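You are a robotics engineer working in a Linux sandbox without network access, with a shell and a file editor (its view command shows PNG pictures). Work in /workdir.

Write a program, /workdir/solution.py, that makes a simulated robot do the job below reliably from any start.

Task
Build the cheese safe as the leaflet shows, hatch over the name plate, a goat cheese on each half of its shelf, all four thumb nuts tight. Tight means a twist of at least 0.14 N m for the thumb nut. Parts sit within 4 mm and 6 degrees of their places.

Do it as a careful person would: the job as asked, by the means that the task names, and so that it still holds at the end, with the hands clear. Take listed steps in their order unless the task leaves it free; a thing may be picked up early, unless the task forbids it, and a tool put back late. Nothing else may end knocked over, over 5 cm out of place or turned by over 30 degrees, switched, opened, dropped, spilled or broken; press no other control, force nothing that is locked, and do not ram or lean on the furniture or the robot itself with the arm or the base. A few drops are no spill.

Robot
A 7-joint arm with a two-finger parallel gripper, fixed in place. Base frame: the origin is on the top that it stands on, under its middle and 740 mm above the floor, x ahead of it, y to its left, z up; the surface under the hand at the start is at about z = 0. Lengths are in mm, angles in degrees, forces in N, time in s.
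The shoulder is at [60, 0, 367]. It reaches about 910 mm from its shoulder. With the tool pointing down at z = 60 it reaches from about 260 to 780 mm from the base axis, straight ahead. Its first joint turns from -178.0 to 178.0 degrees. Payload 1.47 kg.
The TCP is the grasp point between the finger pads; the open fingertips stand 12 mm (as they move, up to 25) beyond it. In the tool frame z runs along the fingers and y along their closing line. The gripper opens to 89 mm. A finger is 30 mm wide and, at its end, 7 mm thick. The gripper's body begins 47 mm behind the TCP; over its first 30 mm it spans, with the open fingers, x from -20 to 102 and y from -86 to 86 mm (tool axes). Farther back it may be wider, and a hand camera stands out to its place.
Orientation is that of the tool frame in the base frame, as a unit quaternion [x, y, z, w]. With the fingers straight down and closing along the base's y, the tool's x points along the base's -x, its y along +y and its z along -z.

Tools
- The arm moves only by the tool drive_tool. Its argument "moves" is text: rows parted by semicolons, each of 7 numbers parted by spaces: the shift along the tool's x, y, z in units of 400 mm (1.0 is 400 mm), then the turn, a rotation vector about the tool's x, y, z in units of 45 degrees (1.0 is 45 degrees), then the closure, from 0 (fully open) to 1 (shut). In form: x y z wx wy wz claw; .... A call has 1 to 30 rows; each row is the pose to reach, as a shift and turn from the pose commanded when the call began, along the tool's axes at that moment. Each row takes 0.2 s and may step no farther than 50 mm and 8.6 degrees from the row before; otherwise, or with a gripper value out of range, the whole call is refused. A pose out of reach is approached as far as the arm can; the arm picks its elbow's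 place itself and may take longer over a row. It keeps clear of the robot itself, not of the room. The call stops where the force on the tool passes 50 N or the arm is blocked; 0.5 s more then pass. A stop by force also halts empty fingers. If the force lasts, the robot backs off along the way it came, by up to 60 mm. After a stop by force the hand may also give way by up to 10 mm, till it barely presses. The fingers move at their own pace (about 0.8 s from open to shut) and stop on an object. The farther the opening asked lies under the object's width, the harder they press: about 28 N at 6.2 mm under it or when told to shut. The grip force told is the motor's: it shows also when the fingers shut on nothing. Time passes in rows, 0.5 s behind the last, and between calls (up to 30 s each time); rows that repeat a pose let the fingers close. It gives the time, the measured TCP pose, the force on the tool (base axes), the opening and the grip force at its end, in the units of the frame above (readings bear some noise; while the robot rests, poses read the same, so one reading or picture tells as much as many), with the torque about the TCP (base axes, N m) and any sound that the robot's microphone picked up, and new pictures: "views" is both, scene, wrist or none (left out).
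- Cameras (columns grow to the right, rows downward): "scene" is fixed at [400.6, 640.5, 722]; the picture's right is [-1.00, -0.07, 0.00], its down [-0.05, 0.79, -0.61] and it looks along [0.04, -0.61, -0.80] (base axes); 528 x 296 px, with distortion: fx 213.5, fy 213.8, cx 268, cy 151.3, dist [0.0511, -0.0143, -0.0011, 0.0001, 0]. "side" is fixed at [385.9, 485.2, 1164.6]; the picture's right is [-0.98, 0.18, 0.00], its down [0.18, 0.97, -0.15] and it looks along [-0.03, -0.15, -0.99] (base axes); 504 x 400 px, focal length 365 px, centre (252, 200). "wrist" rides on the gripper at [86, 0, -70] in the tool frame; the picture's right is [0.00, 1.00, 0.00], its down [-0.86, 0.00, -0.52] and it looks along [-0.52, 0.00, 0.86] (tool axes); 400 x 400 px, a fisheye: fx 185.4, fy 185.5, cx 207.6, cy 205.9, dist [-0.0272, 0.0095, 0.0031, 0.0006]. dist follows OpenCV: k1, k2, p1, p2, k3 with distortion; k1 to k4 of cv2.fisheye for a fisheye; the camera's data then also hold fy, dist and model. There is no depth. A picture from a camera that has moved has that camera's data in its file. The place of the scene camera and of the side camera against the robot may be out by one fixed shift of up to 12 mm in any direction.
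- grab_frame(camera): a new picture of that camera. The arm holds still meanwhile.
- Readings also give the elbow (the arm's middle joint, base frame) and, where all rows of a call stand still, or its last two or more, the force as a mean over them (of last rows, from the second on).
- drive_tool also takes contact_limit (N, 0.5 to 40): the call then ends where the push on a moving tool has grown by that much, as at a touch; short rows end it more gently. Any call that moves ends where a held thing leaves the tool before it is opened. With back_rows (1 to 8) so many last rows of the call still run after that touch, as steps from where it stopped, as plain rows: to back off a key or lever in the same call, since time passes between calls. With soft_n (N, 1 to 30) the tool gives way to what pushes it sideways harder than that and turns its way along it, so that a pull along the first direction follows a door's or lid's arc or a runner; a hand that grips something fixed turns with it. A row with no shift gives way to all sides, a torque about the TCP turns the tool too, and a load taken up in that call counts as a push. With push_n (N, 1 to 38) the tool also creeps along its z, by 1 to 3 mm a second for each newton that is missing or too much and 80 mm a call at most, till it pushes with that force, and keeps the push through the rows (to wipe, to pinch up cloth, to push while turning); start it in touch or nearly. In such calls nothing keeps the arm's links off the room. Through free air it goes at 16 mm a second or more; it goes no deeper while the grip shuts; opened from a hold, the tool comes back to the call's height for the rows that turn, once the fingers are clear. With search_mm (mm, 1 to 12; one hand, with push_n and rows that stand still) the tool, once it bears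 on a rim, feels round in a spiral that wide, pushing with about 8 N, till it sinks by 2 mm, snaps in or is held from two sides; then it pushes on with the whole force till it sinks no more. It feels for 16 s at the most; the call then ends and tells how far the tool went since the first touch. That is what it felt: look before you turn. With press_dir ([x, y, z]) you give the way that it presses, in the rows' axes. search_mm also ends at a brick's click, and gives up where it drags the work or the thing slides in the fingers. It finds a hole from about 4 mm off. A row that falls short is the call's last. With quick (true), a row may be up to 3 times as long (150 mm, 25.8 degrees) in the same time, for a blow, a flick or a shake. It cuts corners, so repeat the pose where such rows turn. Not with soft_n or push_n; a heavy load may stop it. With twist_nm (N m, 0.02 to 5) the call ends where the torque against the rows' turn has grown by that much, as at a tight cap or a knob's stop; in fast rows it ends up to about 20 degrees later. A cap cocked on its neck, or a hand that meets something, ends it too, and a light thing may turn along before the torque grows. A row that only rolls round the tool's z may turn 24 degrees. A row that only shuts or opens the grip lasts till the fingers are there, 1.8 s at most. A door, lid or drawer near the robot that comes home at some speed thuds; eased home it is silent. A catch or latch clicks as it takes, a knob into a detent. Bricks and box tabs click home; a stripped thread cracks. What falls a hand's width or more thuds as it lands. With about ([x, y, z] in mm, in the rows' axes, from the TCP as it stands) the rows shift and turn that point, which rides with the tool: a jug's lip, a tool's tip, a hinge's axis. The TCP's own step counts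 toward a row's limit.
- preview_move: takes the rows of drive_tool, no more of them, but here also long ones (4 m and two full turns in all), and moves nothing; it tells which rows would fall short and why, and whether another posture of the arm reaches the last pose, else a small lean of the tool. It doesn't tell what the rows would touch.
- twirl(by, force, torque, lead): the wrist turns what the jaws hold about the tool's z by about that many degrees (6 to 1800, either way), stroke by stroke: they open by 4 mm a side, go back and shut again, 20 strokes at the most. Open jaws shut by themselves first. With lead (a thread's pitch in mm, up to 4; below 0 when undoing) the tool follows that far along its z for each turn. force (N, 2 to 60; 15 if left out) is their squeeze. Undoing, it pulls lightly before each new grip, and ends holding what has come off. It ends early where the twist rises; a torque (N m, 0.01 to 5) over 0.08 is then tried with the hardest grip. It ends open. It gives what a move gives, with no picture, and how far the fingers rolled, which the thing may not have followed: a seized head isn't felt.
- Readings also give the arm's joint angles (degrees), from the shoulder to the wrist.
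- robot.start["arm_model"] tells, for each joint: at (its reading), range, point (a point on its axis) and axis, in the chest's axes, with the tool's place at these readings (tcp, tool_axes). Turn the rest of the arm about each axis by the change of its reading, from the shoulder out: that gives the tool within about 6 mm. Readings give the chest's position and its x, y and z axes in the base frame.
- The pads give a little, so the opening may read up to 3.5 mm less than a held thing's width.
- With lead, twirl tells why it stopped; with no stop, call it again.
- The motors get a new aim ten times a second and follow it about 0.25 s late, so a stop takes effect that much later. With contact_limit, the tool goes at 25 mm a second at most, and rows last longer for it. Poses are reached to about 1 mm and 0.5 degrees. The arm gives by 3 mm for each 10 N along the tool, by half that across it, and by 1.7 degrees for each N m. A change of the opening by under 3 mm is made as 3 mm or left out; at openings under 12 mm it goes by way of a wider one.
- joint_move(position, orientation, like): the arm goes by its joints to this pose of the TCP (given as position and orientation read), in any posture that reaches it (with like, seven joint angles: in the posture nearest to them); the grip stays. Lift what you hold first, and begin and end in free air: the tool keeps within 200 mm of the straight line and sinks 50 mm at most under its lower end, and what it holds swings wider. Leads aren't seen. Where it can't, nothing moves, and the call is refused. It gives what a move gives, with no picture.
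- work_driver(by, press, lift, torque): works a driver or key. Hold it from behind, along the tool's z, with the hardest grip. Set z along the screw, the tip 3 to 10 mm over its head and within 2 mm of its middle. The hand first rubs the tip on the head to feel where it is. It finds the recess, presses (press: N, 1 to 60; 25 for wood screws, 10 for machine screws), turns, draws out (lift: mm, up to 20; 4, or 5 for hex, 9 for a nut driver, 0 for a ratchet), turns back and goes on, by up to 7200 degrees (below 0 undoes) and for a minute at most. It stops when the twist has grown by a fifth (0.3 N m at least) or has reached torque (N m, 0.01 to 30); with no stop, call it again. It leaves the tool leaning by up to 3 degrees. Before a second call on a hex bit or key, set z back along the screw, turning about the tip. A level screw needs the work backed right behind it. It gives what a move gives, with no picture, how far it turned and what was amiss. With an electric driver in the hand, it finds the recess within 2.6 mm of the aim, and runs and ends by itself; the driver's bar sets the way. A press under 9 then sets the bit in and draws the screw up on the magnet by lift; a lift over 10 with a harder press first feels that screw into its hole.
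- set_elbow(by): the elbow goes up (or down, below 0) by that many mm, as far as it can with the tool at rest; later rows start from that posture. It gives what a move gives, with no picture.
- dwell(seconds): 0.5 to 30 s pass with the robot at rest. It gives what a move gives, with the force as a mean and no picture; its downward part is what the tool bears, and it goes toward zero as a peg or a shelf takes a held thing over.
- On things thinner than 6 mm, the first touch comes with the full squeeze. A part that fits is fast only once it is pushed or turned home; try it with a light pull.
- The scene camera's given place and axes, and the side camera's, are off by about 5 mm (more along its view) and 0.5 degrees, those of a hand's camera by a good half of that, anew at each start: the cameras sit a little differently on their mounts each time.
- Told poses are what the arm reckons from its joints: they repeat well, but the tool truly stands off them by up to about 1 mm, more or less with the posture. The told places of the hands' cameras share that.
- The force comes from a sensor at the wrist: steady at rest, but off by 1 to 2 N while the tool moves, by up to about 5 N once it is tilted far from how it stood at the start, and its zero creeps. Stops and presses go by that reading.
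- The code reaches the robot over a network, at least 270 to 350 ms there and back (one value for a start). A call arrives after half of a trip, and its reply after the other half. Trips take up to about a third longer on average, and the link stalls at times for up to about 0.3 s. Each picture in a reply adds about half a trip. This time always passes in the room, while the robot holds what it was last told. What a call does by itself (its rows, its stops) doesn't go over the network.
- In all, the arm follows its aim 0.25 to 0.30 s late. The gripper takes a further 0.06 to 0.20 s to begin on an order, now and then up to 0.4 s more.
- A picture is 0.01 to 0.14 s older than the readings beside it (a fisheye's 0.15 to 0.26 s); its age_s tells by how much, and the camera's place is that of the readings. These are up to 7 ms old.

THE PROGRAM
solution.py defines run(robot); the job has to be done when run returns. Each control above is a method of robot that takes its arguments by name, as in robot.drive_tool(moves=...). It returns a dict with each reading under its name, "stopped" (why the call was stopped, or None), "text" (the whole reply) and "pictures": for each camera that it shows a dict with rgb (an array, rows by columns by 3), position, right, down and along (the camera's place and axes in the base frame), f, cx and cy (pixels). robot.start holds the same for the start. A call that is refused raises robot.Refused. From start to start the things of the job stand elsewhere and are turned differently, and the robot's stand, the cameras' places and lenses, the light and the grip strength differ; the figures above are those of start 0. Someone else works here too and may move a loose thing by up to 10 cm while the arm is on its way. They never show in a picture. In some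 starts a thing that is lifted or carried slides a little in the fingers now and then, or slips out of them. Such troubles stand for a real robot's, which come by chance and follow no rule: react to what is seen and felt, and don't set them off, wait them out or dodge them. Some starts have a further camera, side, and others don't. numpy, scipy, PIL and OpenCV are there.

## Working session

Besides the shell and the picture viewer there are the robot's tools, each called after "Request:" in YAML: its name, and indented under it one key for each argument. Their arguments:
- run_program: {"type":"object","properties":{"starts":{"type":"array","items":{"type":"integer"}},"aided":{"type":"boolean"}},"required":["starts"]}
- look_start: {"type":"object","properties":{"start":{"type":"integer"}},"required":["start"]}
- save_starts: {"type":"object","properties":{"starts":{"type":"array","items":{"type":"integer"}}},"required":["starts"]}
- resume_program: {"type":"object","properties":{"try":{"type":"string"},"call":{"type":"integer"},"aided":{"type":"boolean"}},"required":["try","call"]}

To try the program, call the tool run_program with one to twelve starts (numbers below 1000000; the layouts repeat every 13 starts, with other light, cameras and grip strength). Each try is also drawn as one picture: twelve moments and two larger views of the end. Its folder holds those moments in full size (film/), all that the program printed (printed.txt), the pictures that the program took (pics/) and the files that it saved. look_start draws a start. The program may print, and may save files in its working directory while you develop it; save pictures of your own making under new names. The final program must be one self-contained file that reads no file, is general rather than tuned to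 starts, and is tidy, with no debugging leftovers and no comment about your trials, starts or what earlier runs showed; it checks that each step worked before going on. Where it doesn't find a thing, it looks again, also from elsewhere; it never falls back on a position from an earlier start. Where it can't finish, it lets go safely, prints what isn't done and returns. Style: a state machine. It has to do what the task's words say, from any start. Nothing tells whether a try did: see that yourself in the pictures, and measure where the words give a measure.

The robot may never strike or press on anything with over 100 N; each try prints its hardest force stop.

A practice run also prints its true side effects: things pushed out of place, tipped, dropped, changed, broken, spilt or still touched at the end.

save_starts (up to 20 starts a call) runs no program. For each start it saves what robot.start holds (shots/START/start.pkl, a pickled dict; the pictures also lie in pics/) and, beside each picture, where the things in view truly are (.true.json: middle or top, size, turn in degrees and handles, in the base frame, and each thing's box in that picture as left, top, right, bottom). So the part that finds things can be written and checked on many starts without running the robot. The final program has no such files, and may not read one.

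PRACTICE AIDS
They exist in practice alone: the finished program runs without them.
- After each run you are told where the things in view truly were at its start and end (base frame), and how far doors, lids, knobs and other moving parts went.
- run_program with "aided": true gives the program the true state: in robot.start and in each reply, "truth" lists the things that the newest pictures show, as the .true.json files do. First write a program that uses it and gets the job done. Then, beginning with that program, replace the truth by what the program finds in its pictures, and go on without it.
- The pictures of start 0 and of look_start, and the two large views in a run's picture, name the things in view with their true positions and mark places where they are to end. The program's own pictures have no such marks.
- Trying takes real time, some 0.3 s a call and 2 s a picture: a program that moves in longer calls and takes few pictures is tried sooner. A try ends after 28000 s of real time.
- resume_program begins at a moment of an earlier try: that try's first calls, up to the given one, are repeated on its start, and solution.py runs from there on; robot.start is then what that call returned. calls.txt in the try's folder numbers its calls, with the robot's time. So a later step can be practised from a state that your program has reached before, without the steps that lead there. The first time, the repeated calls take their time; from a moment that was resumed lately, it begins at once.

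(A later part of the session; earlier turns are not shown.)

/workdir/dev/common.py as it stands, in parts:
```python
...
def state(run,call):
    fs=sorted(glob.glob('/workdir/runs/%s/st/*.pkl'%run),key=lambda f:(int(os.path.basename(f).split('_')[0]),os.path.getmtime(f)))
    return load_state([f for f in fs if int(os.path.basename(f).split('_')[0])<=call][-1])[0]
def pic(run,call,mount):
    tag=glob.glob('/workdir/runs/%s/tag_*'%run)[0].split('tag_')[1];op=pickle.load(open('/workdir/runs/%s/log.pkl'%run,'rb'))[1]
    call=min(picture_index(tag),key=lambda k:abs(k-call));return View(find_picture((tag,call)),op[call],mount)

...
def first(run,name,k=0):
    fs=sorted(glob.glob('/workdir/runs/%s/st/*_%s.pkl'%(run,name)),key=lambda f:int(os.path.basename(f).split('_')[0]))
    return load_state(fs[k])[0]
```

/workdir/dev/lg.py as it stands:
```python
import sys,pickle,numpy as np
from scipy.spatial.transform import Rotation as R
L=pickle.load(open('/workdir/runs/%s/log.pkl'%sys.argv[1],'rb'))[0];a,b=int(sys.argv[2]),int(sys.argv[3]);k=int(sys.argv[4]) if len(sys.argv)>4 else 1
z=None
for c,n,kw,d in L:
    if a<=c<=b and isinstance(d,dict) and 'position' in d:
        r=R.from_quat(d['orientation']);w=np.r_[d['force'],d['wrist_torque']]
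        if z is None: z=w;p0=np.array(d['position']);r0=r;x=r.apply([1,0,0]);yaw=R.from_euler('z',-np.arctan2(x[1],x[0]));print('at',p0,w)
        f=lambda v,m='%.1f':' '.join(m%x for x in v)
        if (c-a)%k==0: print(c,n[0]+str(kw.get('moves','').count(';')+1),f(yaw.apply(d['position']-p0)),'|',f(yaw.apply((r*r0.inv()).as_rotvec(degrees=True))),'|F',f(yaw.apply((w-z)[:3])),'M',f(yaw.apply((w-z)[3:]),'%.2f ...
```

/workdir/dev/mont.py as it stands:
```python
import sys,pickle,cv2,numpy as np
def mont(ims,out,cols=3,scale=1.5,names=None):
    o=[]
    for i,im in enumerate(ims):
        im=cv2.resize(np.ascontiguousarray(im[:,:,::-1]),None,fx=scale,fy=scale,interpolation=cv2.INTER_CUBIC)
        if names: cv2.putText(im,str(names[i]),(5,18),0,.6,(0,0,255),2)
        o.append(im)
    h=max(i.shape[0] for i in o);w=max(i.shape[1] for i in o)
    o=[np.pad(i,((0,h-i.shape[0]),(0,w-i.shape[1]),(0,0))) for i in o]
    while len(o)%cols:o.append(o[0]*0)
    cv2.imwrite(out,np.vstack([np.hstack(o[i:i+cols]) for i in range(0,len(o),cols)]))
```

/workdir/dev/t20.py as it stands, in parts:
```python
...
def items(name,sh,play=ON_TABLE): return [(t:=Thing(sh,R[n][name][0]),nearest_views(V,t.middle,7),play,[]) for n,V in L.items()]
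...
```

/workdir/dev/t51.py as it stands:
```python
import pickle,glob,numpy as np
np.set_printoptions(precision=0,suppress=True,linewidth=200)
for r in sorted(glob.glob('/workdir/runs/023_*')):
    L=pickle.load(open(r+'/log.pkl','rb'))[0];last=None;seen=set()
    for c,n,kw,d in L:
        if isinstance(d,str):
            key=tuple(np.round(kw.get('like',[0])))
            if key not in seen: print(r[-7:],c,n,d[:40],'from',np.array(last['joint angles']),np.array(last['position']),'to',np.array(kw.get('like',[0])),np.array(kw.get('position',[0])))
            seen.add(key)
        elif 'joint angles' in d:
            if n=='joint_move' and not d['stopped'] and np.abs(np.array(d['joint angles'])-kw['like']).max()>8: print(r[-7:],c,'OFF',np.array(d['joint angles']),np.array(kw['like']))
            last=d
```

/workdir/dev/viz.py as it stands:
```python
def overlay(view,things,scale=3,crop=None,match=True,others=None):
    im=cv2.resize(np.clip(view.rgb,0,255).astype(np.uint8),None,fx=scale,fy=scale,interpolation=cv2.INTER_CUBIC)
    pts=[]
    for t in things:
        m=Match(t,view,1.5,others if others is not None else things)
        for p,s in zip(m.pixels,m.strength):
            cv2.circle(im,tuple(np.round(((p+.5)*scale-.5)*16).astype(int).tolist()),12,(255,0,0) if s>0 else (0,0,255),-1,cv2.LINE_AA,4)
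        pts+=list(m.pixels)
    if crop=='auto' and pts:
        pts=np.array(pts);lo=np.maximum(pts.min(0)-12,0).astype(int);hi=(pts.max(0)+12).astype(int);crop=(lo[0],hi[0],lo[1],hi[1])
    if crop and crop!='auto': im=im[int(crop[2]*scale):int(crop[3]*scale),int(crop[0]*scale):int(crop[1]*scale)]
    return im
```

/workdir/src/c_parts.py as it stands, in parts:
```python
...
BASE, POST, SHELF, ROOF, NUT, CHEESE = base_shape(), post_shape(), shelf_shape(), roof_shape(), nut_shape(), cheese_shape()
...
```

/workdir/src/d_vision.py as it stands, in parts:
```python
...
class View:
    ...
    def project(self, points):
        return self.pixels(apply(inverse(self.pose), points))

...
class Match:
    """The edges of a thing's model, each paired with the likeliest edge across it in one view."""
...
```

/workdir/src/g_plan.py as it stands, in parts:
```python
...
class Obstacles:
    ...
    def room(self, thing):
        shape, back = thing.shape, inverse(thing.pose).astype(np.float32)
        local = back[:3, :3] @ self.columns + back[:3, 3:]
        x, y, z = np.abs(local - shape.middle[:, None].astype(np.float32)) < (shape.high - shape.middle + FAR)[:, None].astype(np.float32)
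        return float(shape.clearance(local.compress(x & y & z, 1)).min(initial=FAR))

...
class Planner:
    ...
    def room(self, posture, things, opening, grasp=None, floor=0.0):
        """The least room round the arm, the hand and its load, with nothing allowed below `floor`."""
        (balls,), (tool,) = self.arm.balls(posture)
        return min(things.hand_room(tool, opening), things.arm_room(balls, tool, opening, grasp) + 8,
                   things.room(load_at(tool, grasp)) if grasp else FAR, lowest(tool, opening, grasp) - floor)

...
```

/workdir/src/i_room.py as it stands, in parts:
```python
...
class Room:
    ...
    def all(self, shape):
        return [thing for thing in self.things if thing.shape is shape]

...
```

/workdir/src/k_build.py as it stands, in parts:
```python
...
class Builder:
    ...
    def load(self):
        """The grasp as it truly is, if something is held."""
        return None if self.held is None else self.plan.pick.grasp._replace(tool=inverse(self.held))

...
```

```bash
cd /workdir; ls runs/023_start39 runs/023_start39/film | head -40; grep -n -B6 -A3 "stopped" runs/023_start39/trace.txt | head -80; python dev/t51.py
```

```text
runs/023_start39:
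calls.txt
film
film.png
log.pkl
pics
printed.txt
solution.py
st
tag_x1798552175566045499_7075
trace.txt

runs/023_start39/film:
00_0s.png
01_35s.png
02_72s.png
03_156s.png
04_218s.png
05_306s.png
06_430s.png
07_591s.png
08_769s.png
09_950s.png
10_1180s.png
11_1347s.png
19-inspect: a move was refused: it found no way there; nothing moved
20-RECOVER call 86 t 149 cpu 31
21-INSPECT call 87 t 150 cpu 31
22-inspect: a move was refused: it found no way there; nothing moved
23-RECOVER call 88 t 150 cpu 31
24-INSPECT call 89 t 152 cpu 31
25:  [90] stopped joint_move the arm was blocked (arm near the robot's body); the commanded pose is now the measured one
26-inspect: the arm was blocked (arm near the robot's body); the commanded pose is now the measured one
27-RECOVER call 90 t 154 cpu 31
28-recover: the arm fell short
--
42-  [121] refind nut 0.42 (303.5 488.1 13.7) (24.6 90.1)
43-INSPECT call 121 t 203 cpu 39
44-  [125] refind nut 0.47 (283.7 421.4 8.9) (17.7 81.5)
45-INSPECT call 125 t 210 cpu 40
46-  [129] refind nut 0.41 (412 342.8 8.7) (17.3 83.7)
47-INSPECT call 129 t 217 cpu 42
48:  [134] stopped joint_move the arm was blocked (hand on the robot's body); the commanded pose is now the measured one
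49-inspect: the arm was blocked (hand on the robot's body); the commanded pose is now the measured one
50-RECOVER call 134 t 230 cpu 43
51-INSPECT call 135 t 231 cpu 43
--
275-LOCATE call 596 t 1131 cpu 141
276-  [601] refind nut 0.52 (299.2 490.5 11.8) (24.1 96.6)
277-  [601] plan nut None cost 4.7 (-22.13 -0.25 30.03 -159.39 -0.91 -82.97) (300 420 0)
278-GRASP call 601 t 1159 cpu 144
279-  [605] last look 0.48 (1.2 1.1)
280-  [608] grip 19.1 27.7 (-0.1 0.2 -0.1 0 0.01 0.01)
281:  [610] stopped drive_tool stopped in row 9: the held thing left the tool; the commanded pose is now the measured one
282:grasp: stopped in row 9: the held thing left the tool; the commanded pose is now the measured one
283-RECOVER call 610 t 1178 cpu 144
284-SEEK call 613 t 1186 cpu 144
285-  [619] refind nut 0.6 (258 443.2 8.6) (60.8 9)
start39 77 OFF [116. -54.  11. 109. -58. -13. 134.] [117. -54.  12. 111. -45. -12. 121.]
start39 84 joint_move it found no way there; nothing moved from [104. -43.  29.  97.  -4.  34.  -2.] [-304.  172.  912.] to [100. -21.  19.  92. -17.  51. -39.] [-172.  439.  782.]
start39 86 joint_move it found no way there; nothing moved from [105. -43.  29.  97.  -4.  34.  -2.] [-304.  172.  912.] to [ 72. -47.  20. 115.  -7.  40.  47.] [ -2. 383. 786.]
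start39 88 joint_move it found no way there; nothing moved from [105. -43.  29.  97.  -4.  34.  -2.] [-304.  172.  912.] to [ 61. -17.   9. 100.  -3.  31. -15.] [242. 521. 746.]
start39 93 joint_move it found no way there; nothing moved from [ 88. -38.  21.  92.   1.  40. -24.] [-160.  309.  933.] to [ 81. -42.  14. 110.  -0.  36. -25.] [-21. 396. 819.]
start39 255 OFF [ 24.  -2.  10. 104.   1.  46.  10.] [ 34.  -3.   0. 105.   0.  46.  10.]
start39 423 OFF [ 19.   1.   8. 121.   0.  58. -93.] [ 27.   1.  -0. 121.   0.  58. -93.]
start39 476 OFF [ 72.   1. -24. 131.  27.  50.  76.] [ 63.   1. -14. 130.  27.  51.  76.]
start40 139 OFF [ 62.   4.   9. 128.  -1.  48. -26.] [ 71.   5.   0. 128.  -0.  48. -27.]
start40 245 OFF [  81.    2.   12.  132.   -0.   46. -147.] [  92.    2.    0.  131.    0.   47. -147.]
start40 247 OFF [ 80.   2.  13. 132.  -1.  46. -56.] [ 92.   2.   0. 131.  -0.  47. -57.]
start40 250 OFF [ 79.   2.  14. 131.  -1.  48.  62.] [ 93.   2.  -0. 131.  -0.  48.  62.]
start40 329 OFF [  85.    3.   16.  130.   -1.   47. -139.] [ 100.    3.    0.  130.   -0.   47. -140.]
start40 331 OFF [ 85.   3.  16. 130.  -1.  47. -48.] [100.   3.  -0. 130.   0.  47. -50.]
start40 334 OFF [ 85.   3.  15. 129.  -1.  48. -18.] [100.   3.   0. 129.   0.  48. -19.]
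start40 381 OFF [ 72.   9.  -8. 156. 149. -31. -27.] [ 80.   9. -17. 155. 151. -30. -30.]
start41 198 OFF [   3.    0.   -8.  112.    0.   68. -140.] [  -5.    1.    0.  112.    0.   68. -140.]
start41 244 OFF [ 22.   1. -14. 110.   0.  69.   3.] [  7.   1.   1. 110.  -0.  69.   3.]
start41 422 joint_move it found no way there; nothing moved from [  19.   58.    4.   40.   -3.   82. -128.] [717. 249. 255.] to [ 12.  45.   1.  29.  -2.  71. -76.] [797. 159. 551.]
start41 516 OFF [ 79.   4.   6. 125.   6.  51.  81.] [ 93.   4.  -8. 125.   8.  51.  80.]
start41 553 OFF [ 78.   5.   5. 125.   9.  52.  78.] [ 91.   5.  -7. 125.  11.  52.  77.]
start41 708 OFF [ 39.   0.  -7. 116.  -2.  29. -18.] [ 30.   0.   2. 116.  -2.  30. -18.]
start41 855 OFF [ 52.  -1.  14. 131.   0.  50. -54.] [ 65.  -1.   0. 131.  -0.  50. -54.]
start41 857 OFF [  51.   -1.   14.  131.    0.   50. -145.] [  65.   -1.    0.  131.   -0.   50. -144.]
start41 860 OFF [ 50.   0.  16. 130.   0.  49. -62.] [ 58.   0.   7. 130.   0.  49. -63.]
start41 861 OFF [ 49.   2.  16. 130.  -0.  49.  20.] [ 65.   2.  -0. 129.   0.  49.  20.]
start42 233 joint_move it found no way there; nothing moved from [-68. -17.  -2. 136.   6. 102. 118.] [ 151. -172.  328.] to [-73. -41.  -0. 147.   0.  75. 106.] [ 139. -260.  356.]
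start44 135 OFF [ 11. -17.   1. 158.  84.  -9. -47.] [ 13. -16.  -1. 156.  93. -10. -56.]
start44 209 joint_move it found no way there; nothing moved from [-102.  -24.    8.  134. -123.  -32.  -58.] [ 193. -414.  446.] to [-93. -17.   5. 128. -81.   5. -35.] [ 132. -549.  534.]
start44 211 joint_move it found no way there; nothing moved from [-102.  -24.    8.  134. -123.  -32.  -58.] [ 193. -414.  446.] to [-93. -17.   5. 127. -81.   5. -34.] [ 133. -550.  536.]
start44 215 joint_move it found no way there; nothing moved from [-102.  -24.    8.  134. -123.  -32.  -58.] [ 193. -414.  446.] to [-66. -21.   4. 132. -90.  -9. -14.] [ 397. -401.  524.]
start45 214 joint_move it found no way there; nothing moved from [63. -1. 44. 92. -8. 85. 99.] [-55. 474. 490.] to [ 45. -26.  46.  91.  17.  94.  87.] [-74. 394. 590.]
start45 576 OFF [ -13.    6.   -8.   98.   -0.   37. -149.] [ -21.    6.    0.   98.   -2.   37. -149.]
start45 768 OFF [  34.    4.  -15.  113.  166.  -58. -110.] [  43.    4.  -25.  113.  167.  -58. -111.]
start46 90 OFF [ 30.   1. -14. 111.  -0.  29. -43.] [ 15.   1.   1. 111.  -1.  30. -43.]
start46 234 OFF [ 21.  -3.   9. 157.   0.  46.  -1.] [ 29.  -3.  -0. 157.  -0.  46.  -1.]
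start47 67 OFF [ 53.  -2. -12. 126.  -2.  37.  -8.] [ 41.  -2.   0. 126.  -1.  37.  -9.]
start47 121 OFF [-82.  -3. -12. 157. -17.  44. 160.] [-94.  -3.   0. 157. -16.  43. 160.]
start47 123 OFF [-78.  -3. -17. 158. -18.  43.  71.] [-88.  -3.  -6. 157. -17.  43.  70.]
start47 195 joint_move it found no way there; nothing moved from [ 63.  -1.  44.  89. -11.  81.  98.] [-51. 500. 528.] to [ 44. -26.  46.  84.  10.  87.  85.] [-69. 420. 667.]
start47 315 OFF [-14.   3.  11. 130.  -1.  47. -92.] [ -3.   3.  -0. 130.   0.  47. -93.]
start47 418 OFF [ 64.   0.   8. 133.  -0.  47.  36.] [ 72.   0.  -0. 133.  -0.  47.  36.]
start48 64 OFF [ 10.  -1.  12. 130.  -2.  55. -83.] [ -2.  -1.  24. 130.  -2.  55. -83.]
start48 98 OFF [-13.   2. -26. 134.  88. -28. -35.] [-21.   2. -18. 134.  87. -27. -35.]
start48 150 joint_move it found no way there; nothing moved from [-90. -40.  -3. 145.   8.  93.  28.] [  89. -200.  355.] to [-69. -22.  -2. 130.  10.  88.  32.] [ 195. -263.  370.]
start48 397 OFF [-89.   4. -10. 151.   2.  25. -40.] [-100.    4.    0.  151.   -0.   25.  -39.]
start48 442 OFF [-94.   5.  -8. 150.   1.  25. -43.] [-103.    5.    0.  150.   -0.   25.  -42.]
start48 666 OFF [ 24.   2. -15. 136.   1.  23. -51.] [  9.   2.   0. 136.  -1.  23. -50.]
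start48 843 joint_move it found no way there; nothing moved from [ 63.  -1.  44.  88. -12.  81.  99.] [-50. 501. 529.] to [ 44. -26.  46.  84.  10.  87.  85.] [-68. 421. 667.]
start48 906 OFF [  14.   -2.   17.  130.   -7.   49. -107.] [   1.   -3.   31.  130.   -6.   49. -108.]
start48 910 OFF [-87.   3.   8. 153.  -0.  24. -78.] [-78.   2.  -0. 153.   0.  24. -78.]
start49 26 OFF [-108.   -3.  -10.  118.   -1.   68.    3.] [-117.   -3.   -1.  118.   -1.   68.    3.]
start49 70 OFF [  42.    4.  -10.  134.    1.   42. -118.] [  32.    4.   -0.  134.    0.   42. -118.]
start49 185 OFF [ 37.  -4.   9. 139.   1.  46. -75.] [ 46.  -5.  -0. 139.  -0.  46. -74.]
start49 289 OFF [ 38.   2.  10. 132.  13.  42. -72.] [ 51.   2.  -4. 132.  14.  42. -73.]
start49 445 OFF [-98.  -0. -10. 156.  -0.  24. -47.] [-107.   -0.   -0.  157.    0.   24.  -47.]
start49 494 OFF [ -44.   -2.    0.  112.   40.   82. -100.] [ -33.   -3.  -10.  113.   40.   82. -100.]
start49 512 OFF [ -11.    3.  -18.  126.   11.   57. -126.] [ -21.    3.   -7.  126.   11.   57. -125.]
start49 517 OFF [ -12.    0.  -14.  128.    4.   53. -118.] [ -24.    0.   -2.  128.    4.   53. -118.]
start49 696 joint_move it found no way there; nothing moved from [ 63.  -1.  44.  89. -12.  81.  99.] [-51. 501. 529.] to [ 45. -26.  46.  84.  10.  87.  85.] [-68. 421. 668.]
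start49 857 joint_move it found no way there; nothing moved from [ 41.   3.  48.  72.  -8.  58. 131.] [110. 605. 710.] to [ 30. -23.  49.  76.  16.  75. 111.] [-13. 487. 746.]
start49 921 OFF [-36.  62.   8.  74.   7. -15. -14.] [-35.  61.   3.  74.  -5. -15.   1.]
start49 1006 joint_move it found no way there; nothing moved from [ 36.   3.  48.  73.  -8.  58. 131.] [164. 596. 711.] to [ 25. -23.  49.  76.  17.  74. 111.] [ 30. 492. 746.]
start50 68 OFF [ 62.  -2.  14. 142.   0.  40.  16.] [ 76.  -2.  -0. 142.  -0.  41.  16.]
start50 70 OFF [ 59.  -2.  17. 142.   1.  40. 105.] [ 76.  -2.   0. 142.   0.  41. 106.]
start50 518 OFF [-114.    3.   17.  149.   52.   56. -135.] [-128.    3.   31.  148.   51.   55. -135.]
start50 539 joint_move it found no way there; nothing moved from [-22.  -8. -26. 173.  20.  15. -26.] [ 236. -170.  103.] to [-17.   9. -17. 165.  48. -19. -83.] [ 262. -289.  123.]
start50 541 joint_move it found no way there; nothing moved from [-22.  -8. -26. 173.  20.  15. -26.] [ 237. -171.  103.] to [-14.  14. -19. 166.  60. -26. -92.] [ 217. -301.  123.]
```

```bash
cd /workdir; grep -H "refind nut\|plan nut\|last look" runs/023_start4[1789]/trace.txt | sed 's/runs\/023_start//; s/\/trace.txt//' | awk '/refind nut|plan nut/{p=1;print;next} p&&/last look/{print;p=0}' | cut -c1-130 | head -150
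```

```text
41:  [98] refind nut 0.59 (448.2 137.8 10.6) (27.3 159.3)
41:  [104] refind nut 0.61 (614.7 19.3 9.7) (3.6 2.4)
41:  [112] refind nut 0.55 (572.2 158.1 6.3) (9.3 46.1)
41:  [117] refind nut 0.4 (586.7 223.3 10.1) (14.1 72.2)
41:  [142] last look 0.77 (0.2 0.2)
41:  [491] refind nut 0.66 (614.3 19.2 9.5) (0.7 3.5)
41:  [491] plan nut None cost 4.6 (-22.13 -0.02 -1.03 -83.09 -0.05 -159.61) (80 446 10)
41:  [503] refind nut 0.59 (614.8 19.6 10.3) (1.1 2.2)
41:  [503] plan nut None cost 4.0 (-17.67 0.1 13 127.11 -0.38 127.11) (66 460 10)
41:  [507] last look 0.55 (0.7 1.1)
41:  [577] refind nut 0.59 (84.5 462.6 10.1) (5.2 0.8)
41:  [577] plan nut None cost 4.0 (-20.99 8.18 14 77.6 54.34 54.34) (90 450 10)
41:  [582] last look 0.67 (0.6 1.6)
41:  [712] refind nut 0.62 (447.8 137.7 10.5) (0.6 1.5)
41:  [712] plan nut None cost 4.7 (-21.49 0.04 4.63 0.07 70 -0.1) (14 340 10)
41:  [716] last look 0.72 (0.9 3)
41:  [745] refind nut 0.62 (-1.7 337 11) (4.4 3.2)
41:  [745] plan nut None cost 8.1 (-22.13 -0.01 30.03 -159.66 -0.02 -83.11) (-20 360 0)
41:  [750] last look 0.41 (0.8 0.8)
41:  [784] refind nut 0.47 (-18.3 364 14.5) (4.4 103.4)
41:  [784] plan nut back right nut cost 1.3 (0 0 41 180 0 0) (610 269 176)
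41:  [789] last look 0.68 (1.5 15.7)
41:  [852] refind nut 0.63 (586 222.6 8.6) (1.9 5.9)
41:  [863] last look 0.92 (0.6 0.5)
47:  [97] refind nut 0.37 (528.2 108.8 10.1) (7.6 52.4)
47:  [101] refind nut 0.63 (504 155.5 10.3) (12.2 27.4)
47:  [108] refind nut 0.56 (554.1 -66.9 9.6) (28.7 177.3)
47:  [113] refind nut 0.55 (706.7 112.1 7.6) (22.9 100.2)
47:  [119] refind nut 0.28 (206.3 -512 8.9) (49.8 101.2)
47:  [125] refind nut 0.18 (138.3 -323.8 9.9) (185.9 72.9)
47:  [129] refind nut 0.25 (-109 -661.7 9.7) (195.5 128.4)
47:  [262] refind nut 0.67 (554 -67.6 9.3) (179.5 173.6)
47:  [272] last look 0.82 (0.4 0.2)
47:  [632] refind nut 0.71 (503.5 155.2 9.7) (0.7 0.9)
47:  [632] plan nut None cost 4.0 (-19.93 0.01 36.04 0.02 145 -0.01) (520 60 0)
47:  [638] last look 0.73 (1.2 2.1)
47:  [666] refind nut 0.45 (530.5 76.4 9.4) (16.3 90.3)
47:  [670] refind nut 0.57 (531.2 75.7 8.5) (1.6 5.5)
47:  [680] last look 0.91 (0.6 0.4)
48:  [112] refind nut 0.65 (457 -334.6 9.6) (11.1 36)
48:  [116] refind nut 0.56 (519.7 -287.5 10.5) (8.6 22.2)
48:  [121] refind nut 0.64 (407.1 -331.7 10.5) (26.4 162.5)
48:  [128] refind nut 0.4 (407.7 -481.1 9.2) (10.1 39.7)
48:  [144] last look 0.89 (1.1 0.6)
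48:  [491] refind nut 0.54 (408.1 -332.3 10.9) (1.3 0.6)
48:  [491] plan nut None cost 3.8 (-21.49 -0.04 7.63 -0.07 70 0.1) (494 180 10)
48:  [496] last look 0.65 (0.6 3.3)
48:  [536] refind nut 0.57 (481.2 183.8 11.4) (3.6 2.7)
48:  [536] plan nut None cost 4.0 (-19.93 0.01 36.04 0.03 145 -0.01) (480 180 0)
48:  [541] last look 0.66 (1 1.4)
48:  [581] refind nut 0.53 (462.3 199.7 9.5) (2.5 2)
48:  [581] plan nut None cost 4.1 (-19.93 0.01 36.04 0.03 145 -0.01) (460 200 0)
48:  [587] last look 0.59 (0.7 0.6)
48:  [628] refind nut 0.58 (519.6 -287.5 9.4) (1.1 3.9)
48:  [628] plan nut None cost 4.8 (-22.13 0.01 27.03 159.65 -0.03 83.11) (290 210 10)
48:  [634] last look 0.51 (0.4 2.3)
48:  [664] refind nut 0.64 (297 226.4 7.8) (7.5 1.7)
48:  [671] refind nut 0.61 (456.9 -334.7 9.6) (0.2 0.7)
48:  [671] plan nut None cost 4.8 (-22.13 0.01 30.03 159.65 -0.05 83.11) (320 -580 0)
48:  [677] last look 0.54 (0.2 2.4)
48:  [710] refind nut 0.47 (322 -580.3 15.3) (2.4 152.4)
48:  [710] plan nut front left nut cost 0.1 (0 0 41 180 0 0) (347 -450 175)
48:  [715] last look 0.6 (1 26.8)
48:  [779] refind nut 0.15 (348.7 -457.1 184.4) (23.5 88.8)
48:  [914] refind nut 0.67 (136.2 -339.2 10.6) (29.1 103.8)
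48:  [918] refind nut 0.61 (136.3 -339.5 9.9) (0.5 2.1)
48:  [918] plan nut None cost 7.4 (-21.49 0.11 24.37 147.32 -0.36 103.15) (-300 206 10)
48:  [923] last look 0.46 (0.8 2.4)
48:  [968] refind nut 0.45 (-159.7 -561.1 13.7) (27.7 180)
48:  [968] plan nut None cost 3.2 (20.05 11.25 -8.94 88.52 23.13 -126.42) (-170 -570 10)
48:  [973] last look 0.56 (0.8 13.9)
49:  [99] refind nut 0.73 (282.2 105.5 10.9) (29.7 177.8)
49:  [108] refind nut 0.59 (334 462.5 9.7) (28.3 163.6)
49:  [112] refind nut 0.67 (233.9 468.7 10.1) (25.4 139.7)
49:  [118] refind nut 0.52 (591.8 145.8 9.3) (15.1 85.6)
49:  [145] last look 0.77 (0.3 0.2)
49:  [501] refind nut 0.71 (282 105.5 10.9) (0.4 1.4)
49:  [501] plan nut None cost 4.7 (-20.99 -8.2 14 -77.61 54.31 -54.31) (474 -180 10)
49:  [505] last look 0.79 (1 2.1)
49:  [540] refind nut 0.62 (459.4 -172.5 10.9) (7.4 30)
49:  [540] plan nut None cost 5.3 (-19.93 0 33.04 0 145 -0) (460 -180 0)
49:  [545] last look 0.73 (0.8 2)
49:  [577] refind nut 0.55 (463.1 -181.8 13.1) (3.7 115.5)
49:  [577] plan nut front left nut cost 0.4 (0 0 41 180 0 0) (487 -30 175)
49:  [582] last look 0.7 (1.8 32.8)
49:  [633] refind nut 0.15 (494.9 -32.9 184.7) (22.6 124.2)
49:  [763] refind nut 0.3 (1085.3 -501.2 10.1) (175.7 64.8)
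49:  [770] refind nut 0.34 (1085.8 110.7 9.3) (46.7 86.3)
49:  [775] refind nut 0.32 (1084.7 -586.7 10) (147.9 81.7)
49:  [778] refind nut 0.29 (1083.1 -505.5 10.1) (117 81.2)
49:  [781] refind nut 0.31 (1084.2 -544.3 10.1) (77.1 80.9)
49:  [784] refind nut 0.31 (1083.7 -468 10.1) (149 80.8)
49:  [792] refind nut 0.38 (1085.4 108.2 10.1) (61.8 83.9)
49:  [919] refind nut 0.27 (1076 -89.1 9.9) (177.5 104.3)
49:  [922] refind nut 0.23 (1081.2 -530.2 10.1) (73.7 60.3)
49:  [927] refind nut 0.27 (203.2 -642.6 9.4) (15.7 94.9)
49:  [932] refind nut 0.07 (511.8 -618.2 10) (9.4 3.2)
49:  [937] refind nut 0.09 (276.6 -644.8 13.8) (156.3 90)
49:  [941] refind nut 0.19 (253.9 -648.5 7.9) (167.8 6)
49:  [945] refind nut 0.13 (202 -450.8 14.1) (178.7 90)
```

```bash
cd /workdir; cat > dev/t55.py <<'E'
exec(open('/workdir/dev/common.py').read())
C=[('023_start41',491,(614.3,19.2,9.5)),('023_start41',507,(614.3,19.2,9.5)),('023_start41',716,(447.8,137.7,10)),('023_start41',750,(-1.7,337,11)),('023_start41',784,(-18.3,364,14)),('023_start41',789,(-18.3,364,14)),
('023_start47',632,(503.5,155.2,10)),('023_start47',638,(503.5,155.2,10)),('023_start48',496,(408,-332,10)),('023_start48',587,(462.3,199.7,10)),('023_start48',710,(322,-580,14)),('023_start48',715,(322,-580,14)),
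('023_start49',501,(282,105.5,10)),('023_start49',505,(282,105.5,10)),('023_start49',545,(459.4,-172.5,10)),('023_start49',577,(463,-181.8,14)),('023_start49',582,(463,-181.8,14)),('023_start48',973,(-159.7,-561,13))]
ims=[];lab=[];M={}
for run,c,p in C:
    if run not in M: M[run]=first(run,'INSPECT').arm.mount
    v=pic(run,c,M[run]);u=v.project(np.array(p,float));d=np.linalg.norm(v.eye-p)
    r=int(185*32/d)+1
    im=cv2.getRectSubPix(v.rgb,(2*r,2*r),tuple(u.astype(float)))
    ims.append(cv2.resize(np.clip(im*150/v.light,0,255).astype(np.uint8),(256,256),interpolation=cv2.INTER_CUBIC));lab.append('%s:%d d%d'%(run[-2:],c,d))
mont(ims,'/workdir/v/a.png',6,1,lab)
E
python dev/t55.py
```

```text
(no output)
```

View /workdir/v/a.png

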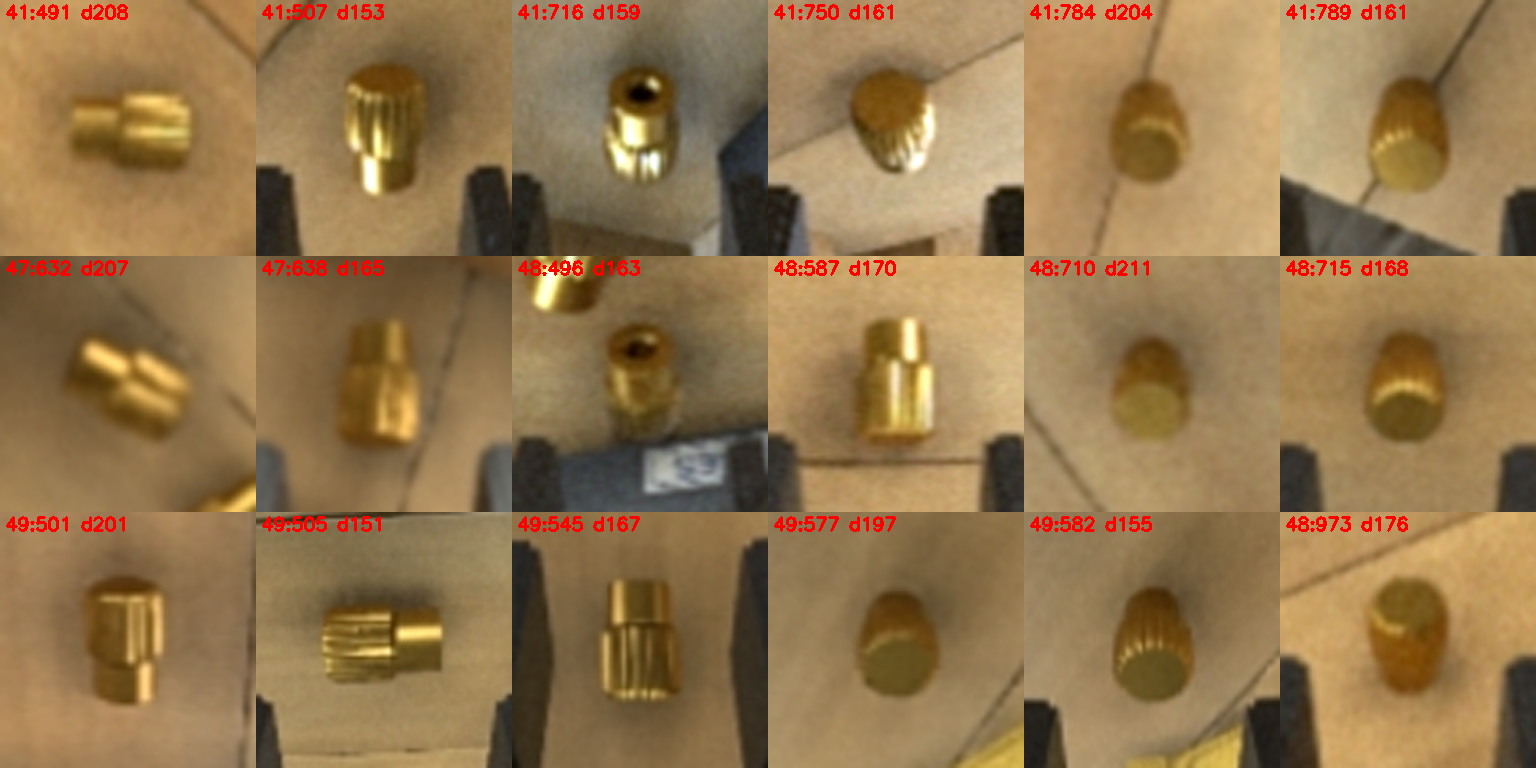

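```bash
cd /workdir; cat > dev/t56.py <<'E'
exec(open('/workdir/dev/common.py').read())
C=[('023_start41',491,(614.3,19.2,9.5)),('023_start41',507,(614.3,19.2,9.5)),('023_start41',716,(447.8,137.7,10)),('023_start41',750,(-1.7,337,11)),('023_start41',784,(-18.3,364,14)),('023_start41',789,(-18.3,364,14)),
('023_start47',632,(503.5,155.2,10)),('023_start47',638,(503.5,155.2,10)),('023_start48',496,(408,-332,10)),('023_start48',587,(462.3,199.7,10)),('023_start48',710,(322,-580,14)),('023_start48',715,(322,-580,14)),
('023_start49',501,(282,105.5,10)),('023_start49',505,(282,105.5,10)),('023_start49',545,(459.4,-172.5,10)),('023_start49',577,(463,-181.8,14)),('023_start49',582,(463,-181.8,14)),('023_start48',973,(-159.7,-561,13))]
ims=[];lab=[];M={}
for run,c,p in C:
    b=state(run,c);v=pic(run,c,b.arm.mount);u=v.project(np.array(p,float));d=np.linalg.norm(v.eye-p)
    r=int(185*32/d)+1
    im=cv2.getRectSubPix(v.yellow,(2*r,2*r),tuple(u.astype(float)))
    im=cv2.applyColorMap(cv2.resize(np.clip(im*255,0,255).astype(np.uint8),(256,256),interpolation=cv2.INTER_CUBIC),cv2.COLORMAP_JET)[:,:,::-1].copy()
    t=min(b.room.all(NUT),key=lambda t:np.linalg.norm(t.middle-p));m=Match(t,v,1.5)
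    for q in m.pixels: cv2.circle(im,tuple(((q-u+r)*128/r).astype(int).tolist()),2,(0,0,0),-1)
    ims.append(im);lab.append('%s:%d d%d'%(run[-2:],c,d))
mont(ims,'/workdir/v/a.png',6,1,lab)
E
python dev/t56.py
```

```text
(no output)
```

View /workdir/v/a.png

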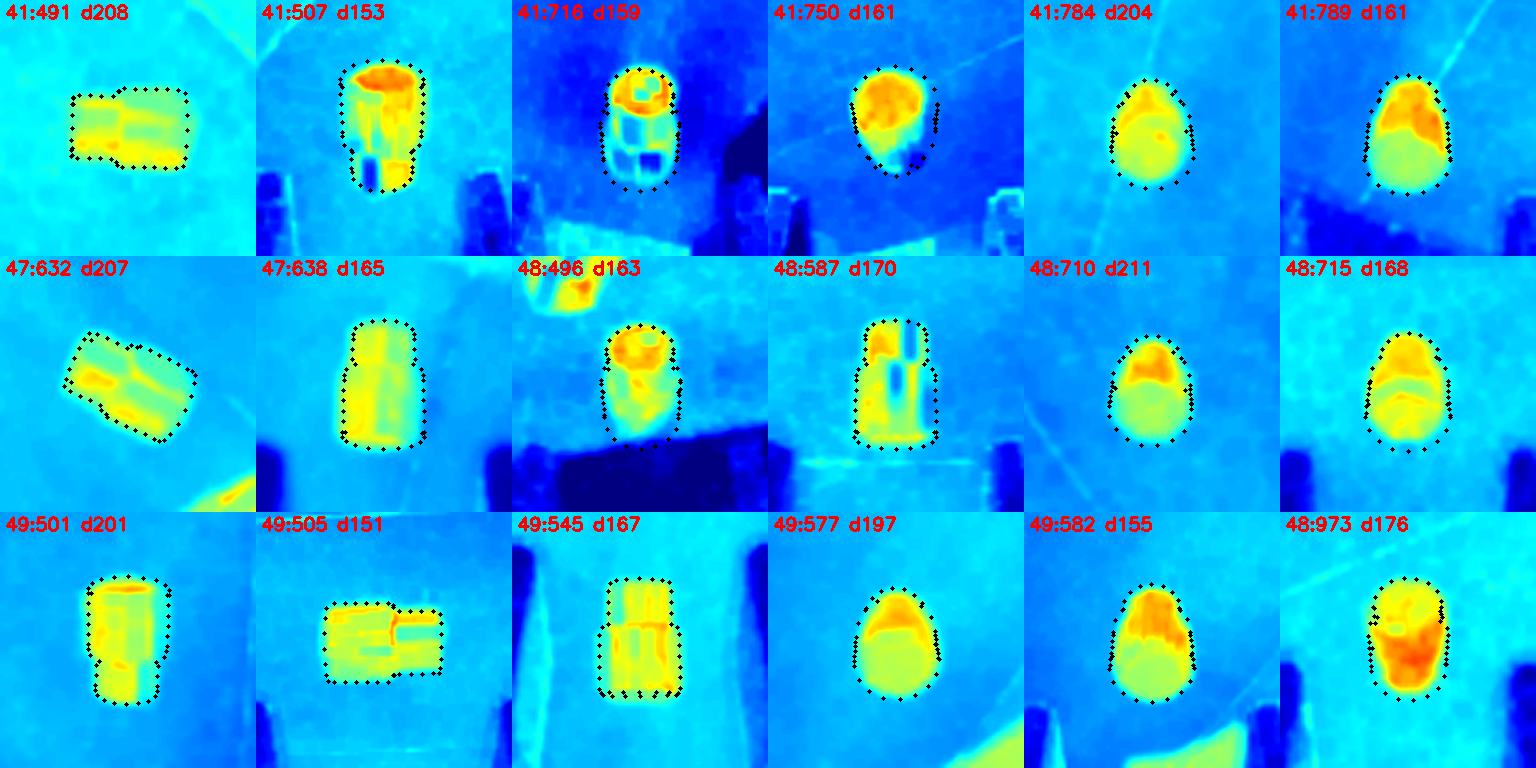

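```bash
cd /workdir; for r in 41 48 49; do echo == $r; grep -n -A14 "plan nut [fb]" runs/023_start$r/trace.txt | cut -c1-220 | head -60; done
```

```text
== 41
331:  [784] plan nut back right nut cost 1.3 (0 0 41 180 0 0) (610 269 176)
332-GRASP call 784 t 1341 cpu 139
333-  [789] last look 0.68 (1.5 15.7)
334-  [792] grip 19.1 25.6 (0.1 0 0 -0.02 0.01 0)
335-CARRY call 794 t 1366 cpu 139
336-  [798] in hand 0.7 (-3.7 0.08 3.68 -0.4 -0.79 0.01) 19.1 (0.66 0.64 0.66 0.64 0.7 0.61 0.5 0.64 0.35)
337-  [798] carrier 0.2 (1.48 1.65 0.48 -0.01 0 -1.02)
338-  [803] refind base 0.42 (452.3 -2.5 89.6) (362.4 1.2)
339-CARRY call 803 t 1381 cpu 141
340-  [808] in hand 0.74 (-3.82 0 3.99 -0.43 -0.78 0.02) 19.1 (0.74 0.72 0.67 0.73 0.73 0.65 0.69 0.58 0.29)
341-  [808] carrier 0.34 (-0.44 1.73 0.94 -0.11 0.01 -0.7)
342-  [812] refind base 0.81 (433.9 -17.3 93.9) (22.1 0.8)
343-CARRY call 812 t 1397 cpu 143
344-  [814] in hand 0.69 (-3.95 -0.01 4.23 -0.4 -1.27 0.02) 19.1 (0.69 0.68 0.68 0.69 0.09 0.65 0.67 0.63 0.31)
345-  [814] carrier 0.74 (-0.39 0.07 0.63 0.08 0.06 -0.09)
== 48
307:  [710] plan nut front left nut cost 0.1 (0 0 41 180 0 0) (347 -450 175)
308-GRASP call 710 t 1217 cpu 130
309-  [715] last look 0.6 (1 26.8)
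310-  [718] grip 19.2 20.2 (0 0.3 0.1 -0.01 0.02 0.01)
311-CARRY call 720 t 1240 cpu 130
312-  [722] in hand 0.59 (-2.92 0.04 7.11 -0.24 -3.91 -0.01) 19.2 (0.52 0.45 0.52 0.56 0.52 0.5 0.22 0.53 0.59)
313-  [722] carrier 0.77 (-0.2 -0.05 0.1 0.04 -0.04 0.08)
314-  [724] in hand 0.63 (-5.44 0.04 9.2 -0.42 -2.26 -0) 19.2 (0.63 0.62 0.61 0.62 0.63 0.51 0.58 0.52 0.27)
315-  [724] carrier 0.79 (-0.02 0.24 0.1 0.01 -0.08 0.02)
316-CARRY call 725 t 1247 cpu 130
317-  [727] in hand 0.65 (-7.2 0.07 10.48 -0.51 0.89 0.01) 19.2 (0.64 0.63 0.64 0.63 0.65 0.41 0.6 0.55 0.33)
318-  [727] carrier 0.79 (0.01 -0.2 -0.24 0.03 -0 -0.04)
319-  [729] in hand 0.7 (-8.56 -0.13 11.95 -0.42 0.19 0.05) 19.2 (0.7 0.69 0.7 0.7 0.07 0.66 0.67 0.67 0.11)
320-  [729] carrier 0.8 (0.42 0.07 0.47 -0.02 -0.03 0.08)
321-INSERT call 730 t 1252 cpu 131
== 49
232:  [577] plan nut front left nut cost 0.4 (0 0 41 180 0 0) (487 -30 175)
233-GRASP call 577 t 971 cpu 100
234-  [582] last look 0.7 (1.8 32.8)
235-  [585] grip 19.2 27.9 (-0.2 0.5 0.1 -0.09 -0.01 0)
236-CARRY call 587 t 994 cpu 100
237-  [589] in hand 0.66 (-0.9 0.04 -0.27 -0.07 -2.57 0) 19.2 (0.66 0.65 0.65 0.64 0.09 0.33 0.61 0.63 0.13)
238-  [589] carrier 0.87 (-0.33 0.14 -0.05 0 0.05 -0.05)
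239-  [591] in hand 0.68 (-1.01 -0.02 -0.02 -0.01 -3.63 0.01) 19.2 (0.68 0.64 0.68 0.65 0.09 0.62 0.6 0.62 0.16)
240-  [591] carrier 0.86 (-0.12 -0.19 -0.38 -0.07 -0.04 0.08)
241-INSERT call 592 t 1000 cpu 101
242-  [609] nut at 6.1 (0.3 0.1 3.4)
243-  [609] seat True height 6.1 (0.27 0.19 0 0.27 -0.31 -0) (0.3 0.1 3.4)
244-TIGHTEN call 609 t 1019 cpu 101
245-  [610] stopped twirl the grip shut on nothing
246-  [610] twirl (486.41 -29.15 219.55) (-3.5 1.7 -2 134.1 6.2 45.1 -27.4) (force: [0.1, 0.1, 0.5] mean force: [0.24, 0.02, 0.58] wrist_torque: [-0.04, 0.0, -0.01] opening: 0.0 finger_force: 22.6 fingers rolled: 250.0 s
```

```bash
cd /workdir; sed -n 345,362p runs/023_start41/trace.txt | cut -c1-420; python dev/lg.py 023_start41 816 850; python - <<'E'
import pickle
L=pickle.load(open('/workdir/runs/023_start41/log.pkl','rb'))[0]
for c,n,kw,d in L:
    if n=='twirl': print(c,kw,{k:v for k,v in d.items() if k not in('truth','text','chest axes','chest position')})
E
```

```text
  [814] carrier 0.74 (-0.39 0.07 0.63 0.08 0.06 -0.09)
  [816] in hand 0.73 (-5.64 -0.02 5.66 -0.66 -1.45 0.01) 19.1 (0.72 0.72 0.71 0.73 0.09 0.65 0.69 0.63 0.14)
  [816] carrier 0.75 (-0.17 -0.08 0.29 -0 0.03 0.13)
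INSERT call 817 t 1406 cpu 143
  [838] nut at 2.9 (0.5 0.4 3.2)
  [838] seat True height 2.9 (-0.19 -0.29 0.02 -0.34 0.2 -0) (0.5 0.4 3.2)
TIGHTEN call 838 t 1429 cpu 143
  [839] twirl (326.07 6.37 222.35) (2 -32.1 -1.4 164.5 0.7 48.5 -11.3) (force: [0.5, -0.1, 0.1] mean force: [0.44, 0.0, 0.09] wrist_torque: [0.01, 0.09, 0.04] opening: 28.8 finger_force: 0.1 stops so far: 1, the hardest at 68 N fingers rolled: 1020.0 strokes: 7)
  [840] twirl (326.02 8.6 220.08) (-16.3 -34.2 19.1 165.1 15.7 48.5 107.6) (force: [0.5, -0.3, 0.0] mean force: [0.54, -0.23, 0.06] wrist_torque: [0.05, 0.1, 0.03] opening: 28.8 finger_force: 0.1 stops so far: 1, the hardest at 68 N fingers rolled: 1031.0 strokes: 7)
  [841] stopped twirl the twist at the wrist rose to the torque asked for
  [841] twirl (326.07 6.31 219.35) (18 -33.8 -19 165.1 -12.6 48 6) (force: [0.3, -0.2, -0.1] mean force: [0.41, -0.1, 0.02] wrist_torque: [0.03, 0.07, 0.03] opening: 29.2 finger_force: 0.0 stops so far: 1, the hardest at 68 N fingers rolled: 214.0 strokes: 4 stopped: the twist at the wrist rose to the torque asked for)
  [843] twist 19.1 26.8 (0 -0.2 0 -0.05 0.01 0.26)
RELEASE call 843 t 1591 cpu 143
CHECK call 845 t 1594 cpu 143
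  [846] placed nut 0.5 (0.41 0.56 -2.37 0.13 -0.06 0.07)
CHOOSE call 846 t 1594 cpu 143
LOCATE call 846 t 1594 cpu 145
  [852] refind nut 0.63 (586 222.6 8.6) (1.9 5.9)
at [324.6  10.7 239.7] [ 0.5   0.   -0.3   0.01  0.1   0.03]
817 d1 0.0 0.0 0.0 | 0.0 0.0 0.0 |F 0.0 0.0 0.0 M 0.00 0.00 0.00 19.1 
818 d1 -0.0 0.1 -0.1 | 0.0 0.0 0.0 |F 0.1 0.1 0.1 M -0.02 0.03 0.00 19.1 
819 d1 -0.0 0.4 -1.4 | 0.0 0.0 0.0 |F 0.1 0.1 0.1 M -0.02 0.02 0.00 19.1 
820 d1 0.1 0.4 -2.5 | 0.0 0.0 0.0 |F -0.1 0.2 -0.2 M -0.04 -0.01 0.00 19.1 
821 d1 -0.1 0.2 -3.9 | 0.0 0.0 0.0 |F 0.2 0.1 -0.1 M -0.02 0.04 0.00 19.1 
822 d1 -0.1 0.1 -3.7 | 0.0 0.0 0.0 |F 0.1 0.2 0.1 M -0.03 0.01 0.00 19.1 
823 d1 -0.0 0.1 -4.6 | 0.0 0.0 0.0 |F 0.1 0.1 0.3 M -0.02 0.02 0.00 19.1 
824 d1 0.1 0.2 -5.8 | 0.0 0.0 0.0 |F -0.0 0.1 0.0 M -0.02 0.02 0.00 19.1 
825 d1 0.1 0.3 -5.7 | 0.0 0.0 0.0 |F -0.0 0.1 -0.1 M -0.02 0.02 0.00 19.1 
826 d1 0.2 0.2 -7.1 | 0.0 0.0 0.0 |F 0.1 0.1 0.1 M -0.03 0.03 -0.01 19.1 
827 d1 -0.0 0.3 -8.1 | 0.0 0.0 0.0 |F 0.1 0.4 0.2 M -0.04 0.01 0.00 19.1 
828 d1 -0.1 0.2 -8.0 | 0.0 0.0 0.0 |F 0.1 0.2 0.2 M -0.03 0.01 0.00 19.1 
829 d1 0.3 0.3 -9.4 | 0.0 0.0 0.0 |F -0.1 0.1 0.2 M -0.01 -0.00 -0.01 19.1 
830 d1 0.1 0.3 -10.6 | 0.0 0.0 0.0 |F 0.2 0.2 -0.1 M -0.02 0.05 0.00 19.1 
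831 d1 0.1 0.3 -10.5 | 0.0 0.0 0.0 |F 0.1 0.3 -0.1 M -0.04 0.03 0.00 19.1 
832 d1 -0.1 0.4 -11.8 | -0.5 0.0 -0.0 |F -0.0 0.7 -0.2 M -0.09 0.01 0.00 19.1 
833 d1 0.0 0.5 -11.9 | -0.5 0.0 -0.0 |F 0.2 0.2 -0.1 M -0.03 0.04 0.00 19.1 
834 d1 0.1 0.3 -13.2 | -0.5 0.0 -0.0 |F -0.0 0.4 -0.1 M -0.07 -0.00 0.00 19.1 
835 d1 0.3 0.3 -14.5 | -0.5 0.0 -0.0 |F 0.1 0.1 0.2 M -0.01 0.02 0.00 19.1 
836 d1 0.1 0.2 -15.3 | -0.4 -0.0 -0.0 |F 0.1 -0.1 0.2 M -0.00 0.01 0.00 19.1 
837 d1 0.1 0.2 -15.3 | -0.5 0.0 -0.0 |F 0.1 -0.1 0.2 M 0.02 0.02 0.00 19.1 
838 d1 -0.1 -0.1 -15.4 | -0.5 0.0 -0.0 |F 0.5 0.4 3.2 M 0.01 0.02 0.00 19.1 
839 t1 -3.7 1.1 -17.9 | 2.3 0.4 -120.8 |F -0.1 0.1 0.4 M -0.01 0.01 0.01 28.8 
840 t1 -3.3 0.5 -20.2 | -3.1 0.4 109.1 |F -0.2 0.2 0.3 M -0.03 -0.03 0.00 28.8 
841 t1 -3.9 1.1 -20.9 | 1.6 0.5 -128.0 |F -0.0 0.3 0.2 M -0.04 0.01 0.00 29.2 the twist at the wrist rose to
842 d1 -3.9 1.1 -20.9 | 1.6 0.5 -128.1 |F 0.1 0.2 0.5 M -0.06 -0.02 -0.03 19.1 
843 d2 -3.7 1.1 -20.9 | 1.5 0.4 -129.0 |F -0.1 0.4 0.5 M -0.01 0.01 0.23 19.1 
844 d1 -3.7 1.1 -20.9 | 1.5 0.4 -129.5 |F -0.1 0.1 0.3 M -0.02 -0.02 0.00 35.9 
845 d3 -4.4 0.9 19.6 | 1.3 0.5 -129.5 |F 0.1 0.4 -0.1 M -0.07 0.01 0.01 35.9 
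847 j1 -51.3 -101.3 30.8 | -1.5 4.7 -121.9 |F -0.3 0.1 0.2 M -0.03 -0.04 0.01 35.9 
848 j1 -56.8 -225.4 -13.5 | -1.8 5.4 -112.0 |F -0.3 0.1 0.6 M -0.03 -0.06 0.00 35.9 
849 j1 -19.6 -337.4 -110.6 | 0.9 1.9 -102.5 |F 0.3 0.4 0.1 M -0.06 0.00 0.00 35.9 
839 {'by': 1800, 'force': 20, 'torque': 0.2, 'lead': 1.0} {'stopped': None, 'clock': 1492.4, 'position': [326.3, 7.2, 221.8], 'orientation': [0.995, 0.101, -0.006, -0.012], 'force': [0.5, -0.1, 0.1], 'mean force': [0.44, 0.0, 0.09], 'wrist_torque': [0.01, 0.09, 0.04], 'opening': 28.8, 'finger_force': 0.1, 'joint angles': [2.0, -32.1, -1.4, 164.5, 0.7, 48.5, -11.3], 'elbow': [-51.1, -5.2, 643.0], 'stops so far': '1, the hardest at 68 N', 'fingers rolled': 1020.0, 'strokes': 7}
840 {'by': 1800, 'force': 20, 'torque': 0.2, 'lead': 1.0} {'stopped': None, 'clock': 1555.2, 'position': [326.5, 7.9, 219.5], 'orientation': [-0.512, 0.859, 0.008, 0.006], 'force': [0.5, -0.3, 0.0], 'mean force': [0.54, -0.23, 0.06], 'wrist_torque': [0.05, 0.1, 0.03], 'opening': 28.8, 'finger_force': 0.1, 'joint angles': [-16.3, -34.2, 19.1, 165.1, 15.7, 48.5, 107.6], 'elbow': [-54.0, 51.0, 637.0], 'stops so far': '1, the hardest at 68 N', 'fingers rolled': 1031.0, 'strokes': 7}
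841 {'by': 1800, 'force': 20, 'torque': 0.2, 'lead': 1.0} {'stopped': 'the twist at the wrist rose to the torque asked for', 'clock': 1588.3, 'position': [326.4, 7.1, 218.8], 'orientation': [0.999, 0.039, -0.001, -0.009], 'force': [0.3, -0.2, -0.1], 'mean force': [0.41, -0.1, 0.02], 'wrist_torque': [0.03, 0.07, 0.03], 'opening': 29.2, 'finger_force': 0.0, 'joint angles': [18.0, -33.8, -19.0, 165.1, -12.6, 48.0, 6.0], 'elbow': [-50.0, -54.2, 637.9], 'stops so far': '1, the hardest at 68 N', 'fingers rolled': 214.0, 'strokes': 4}
```

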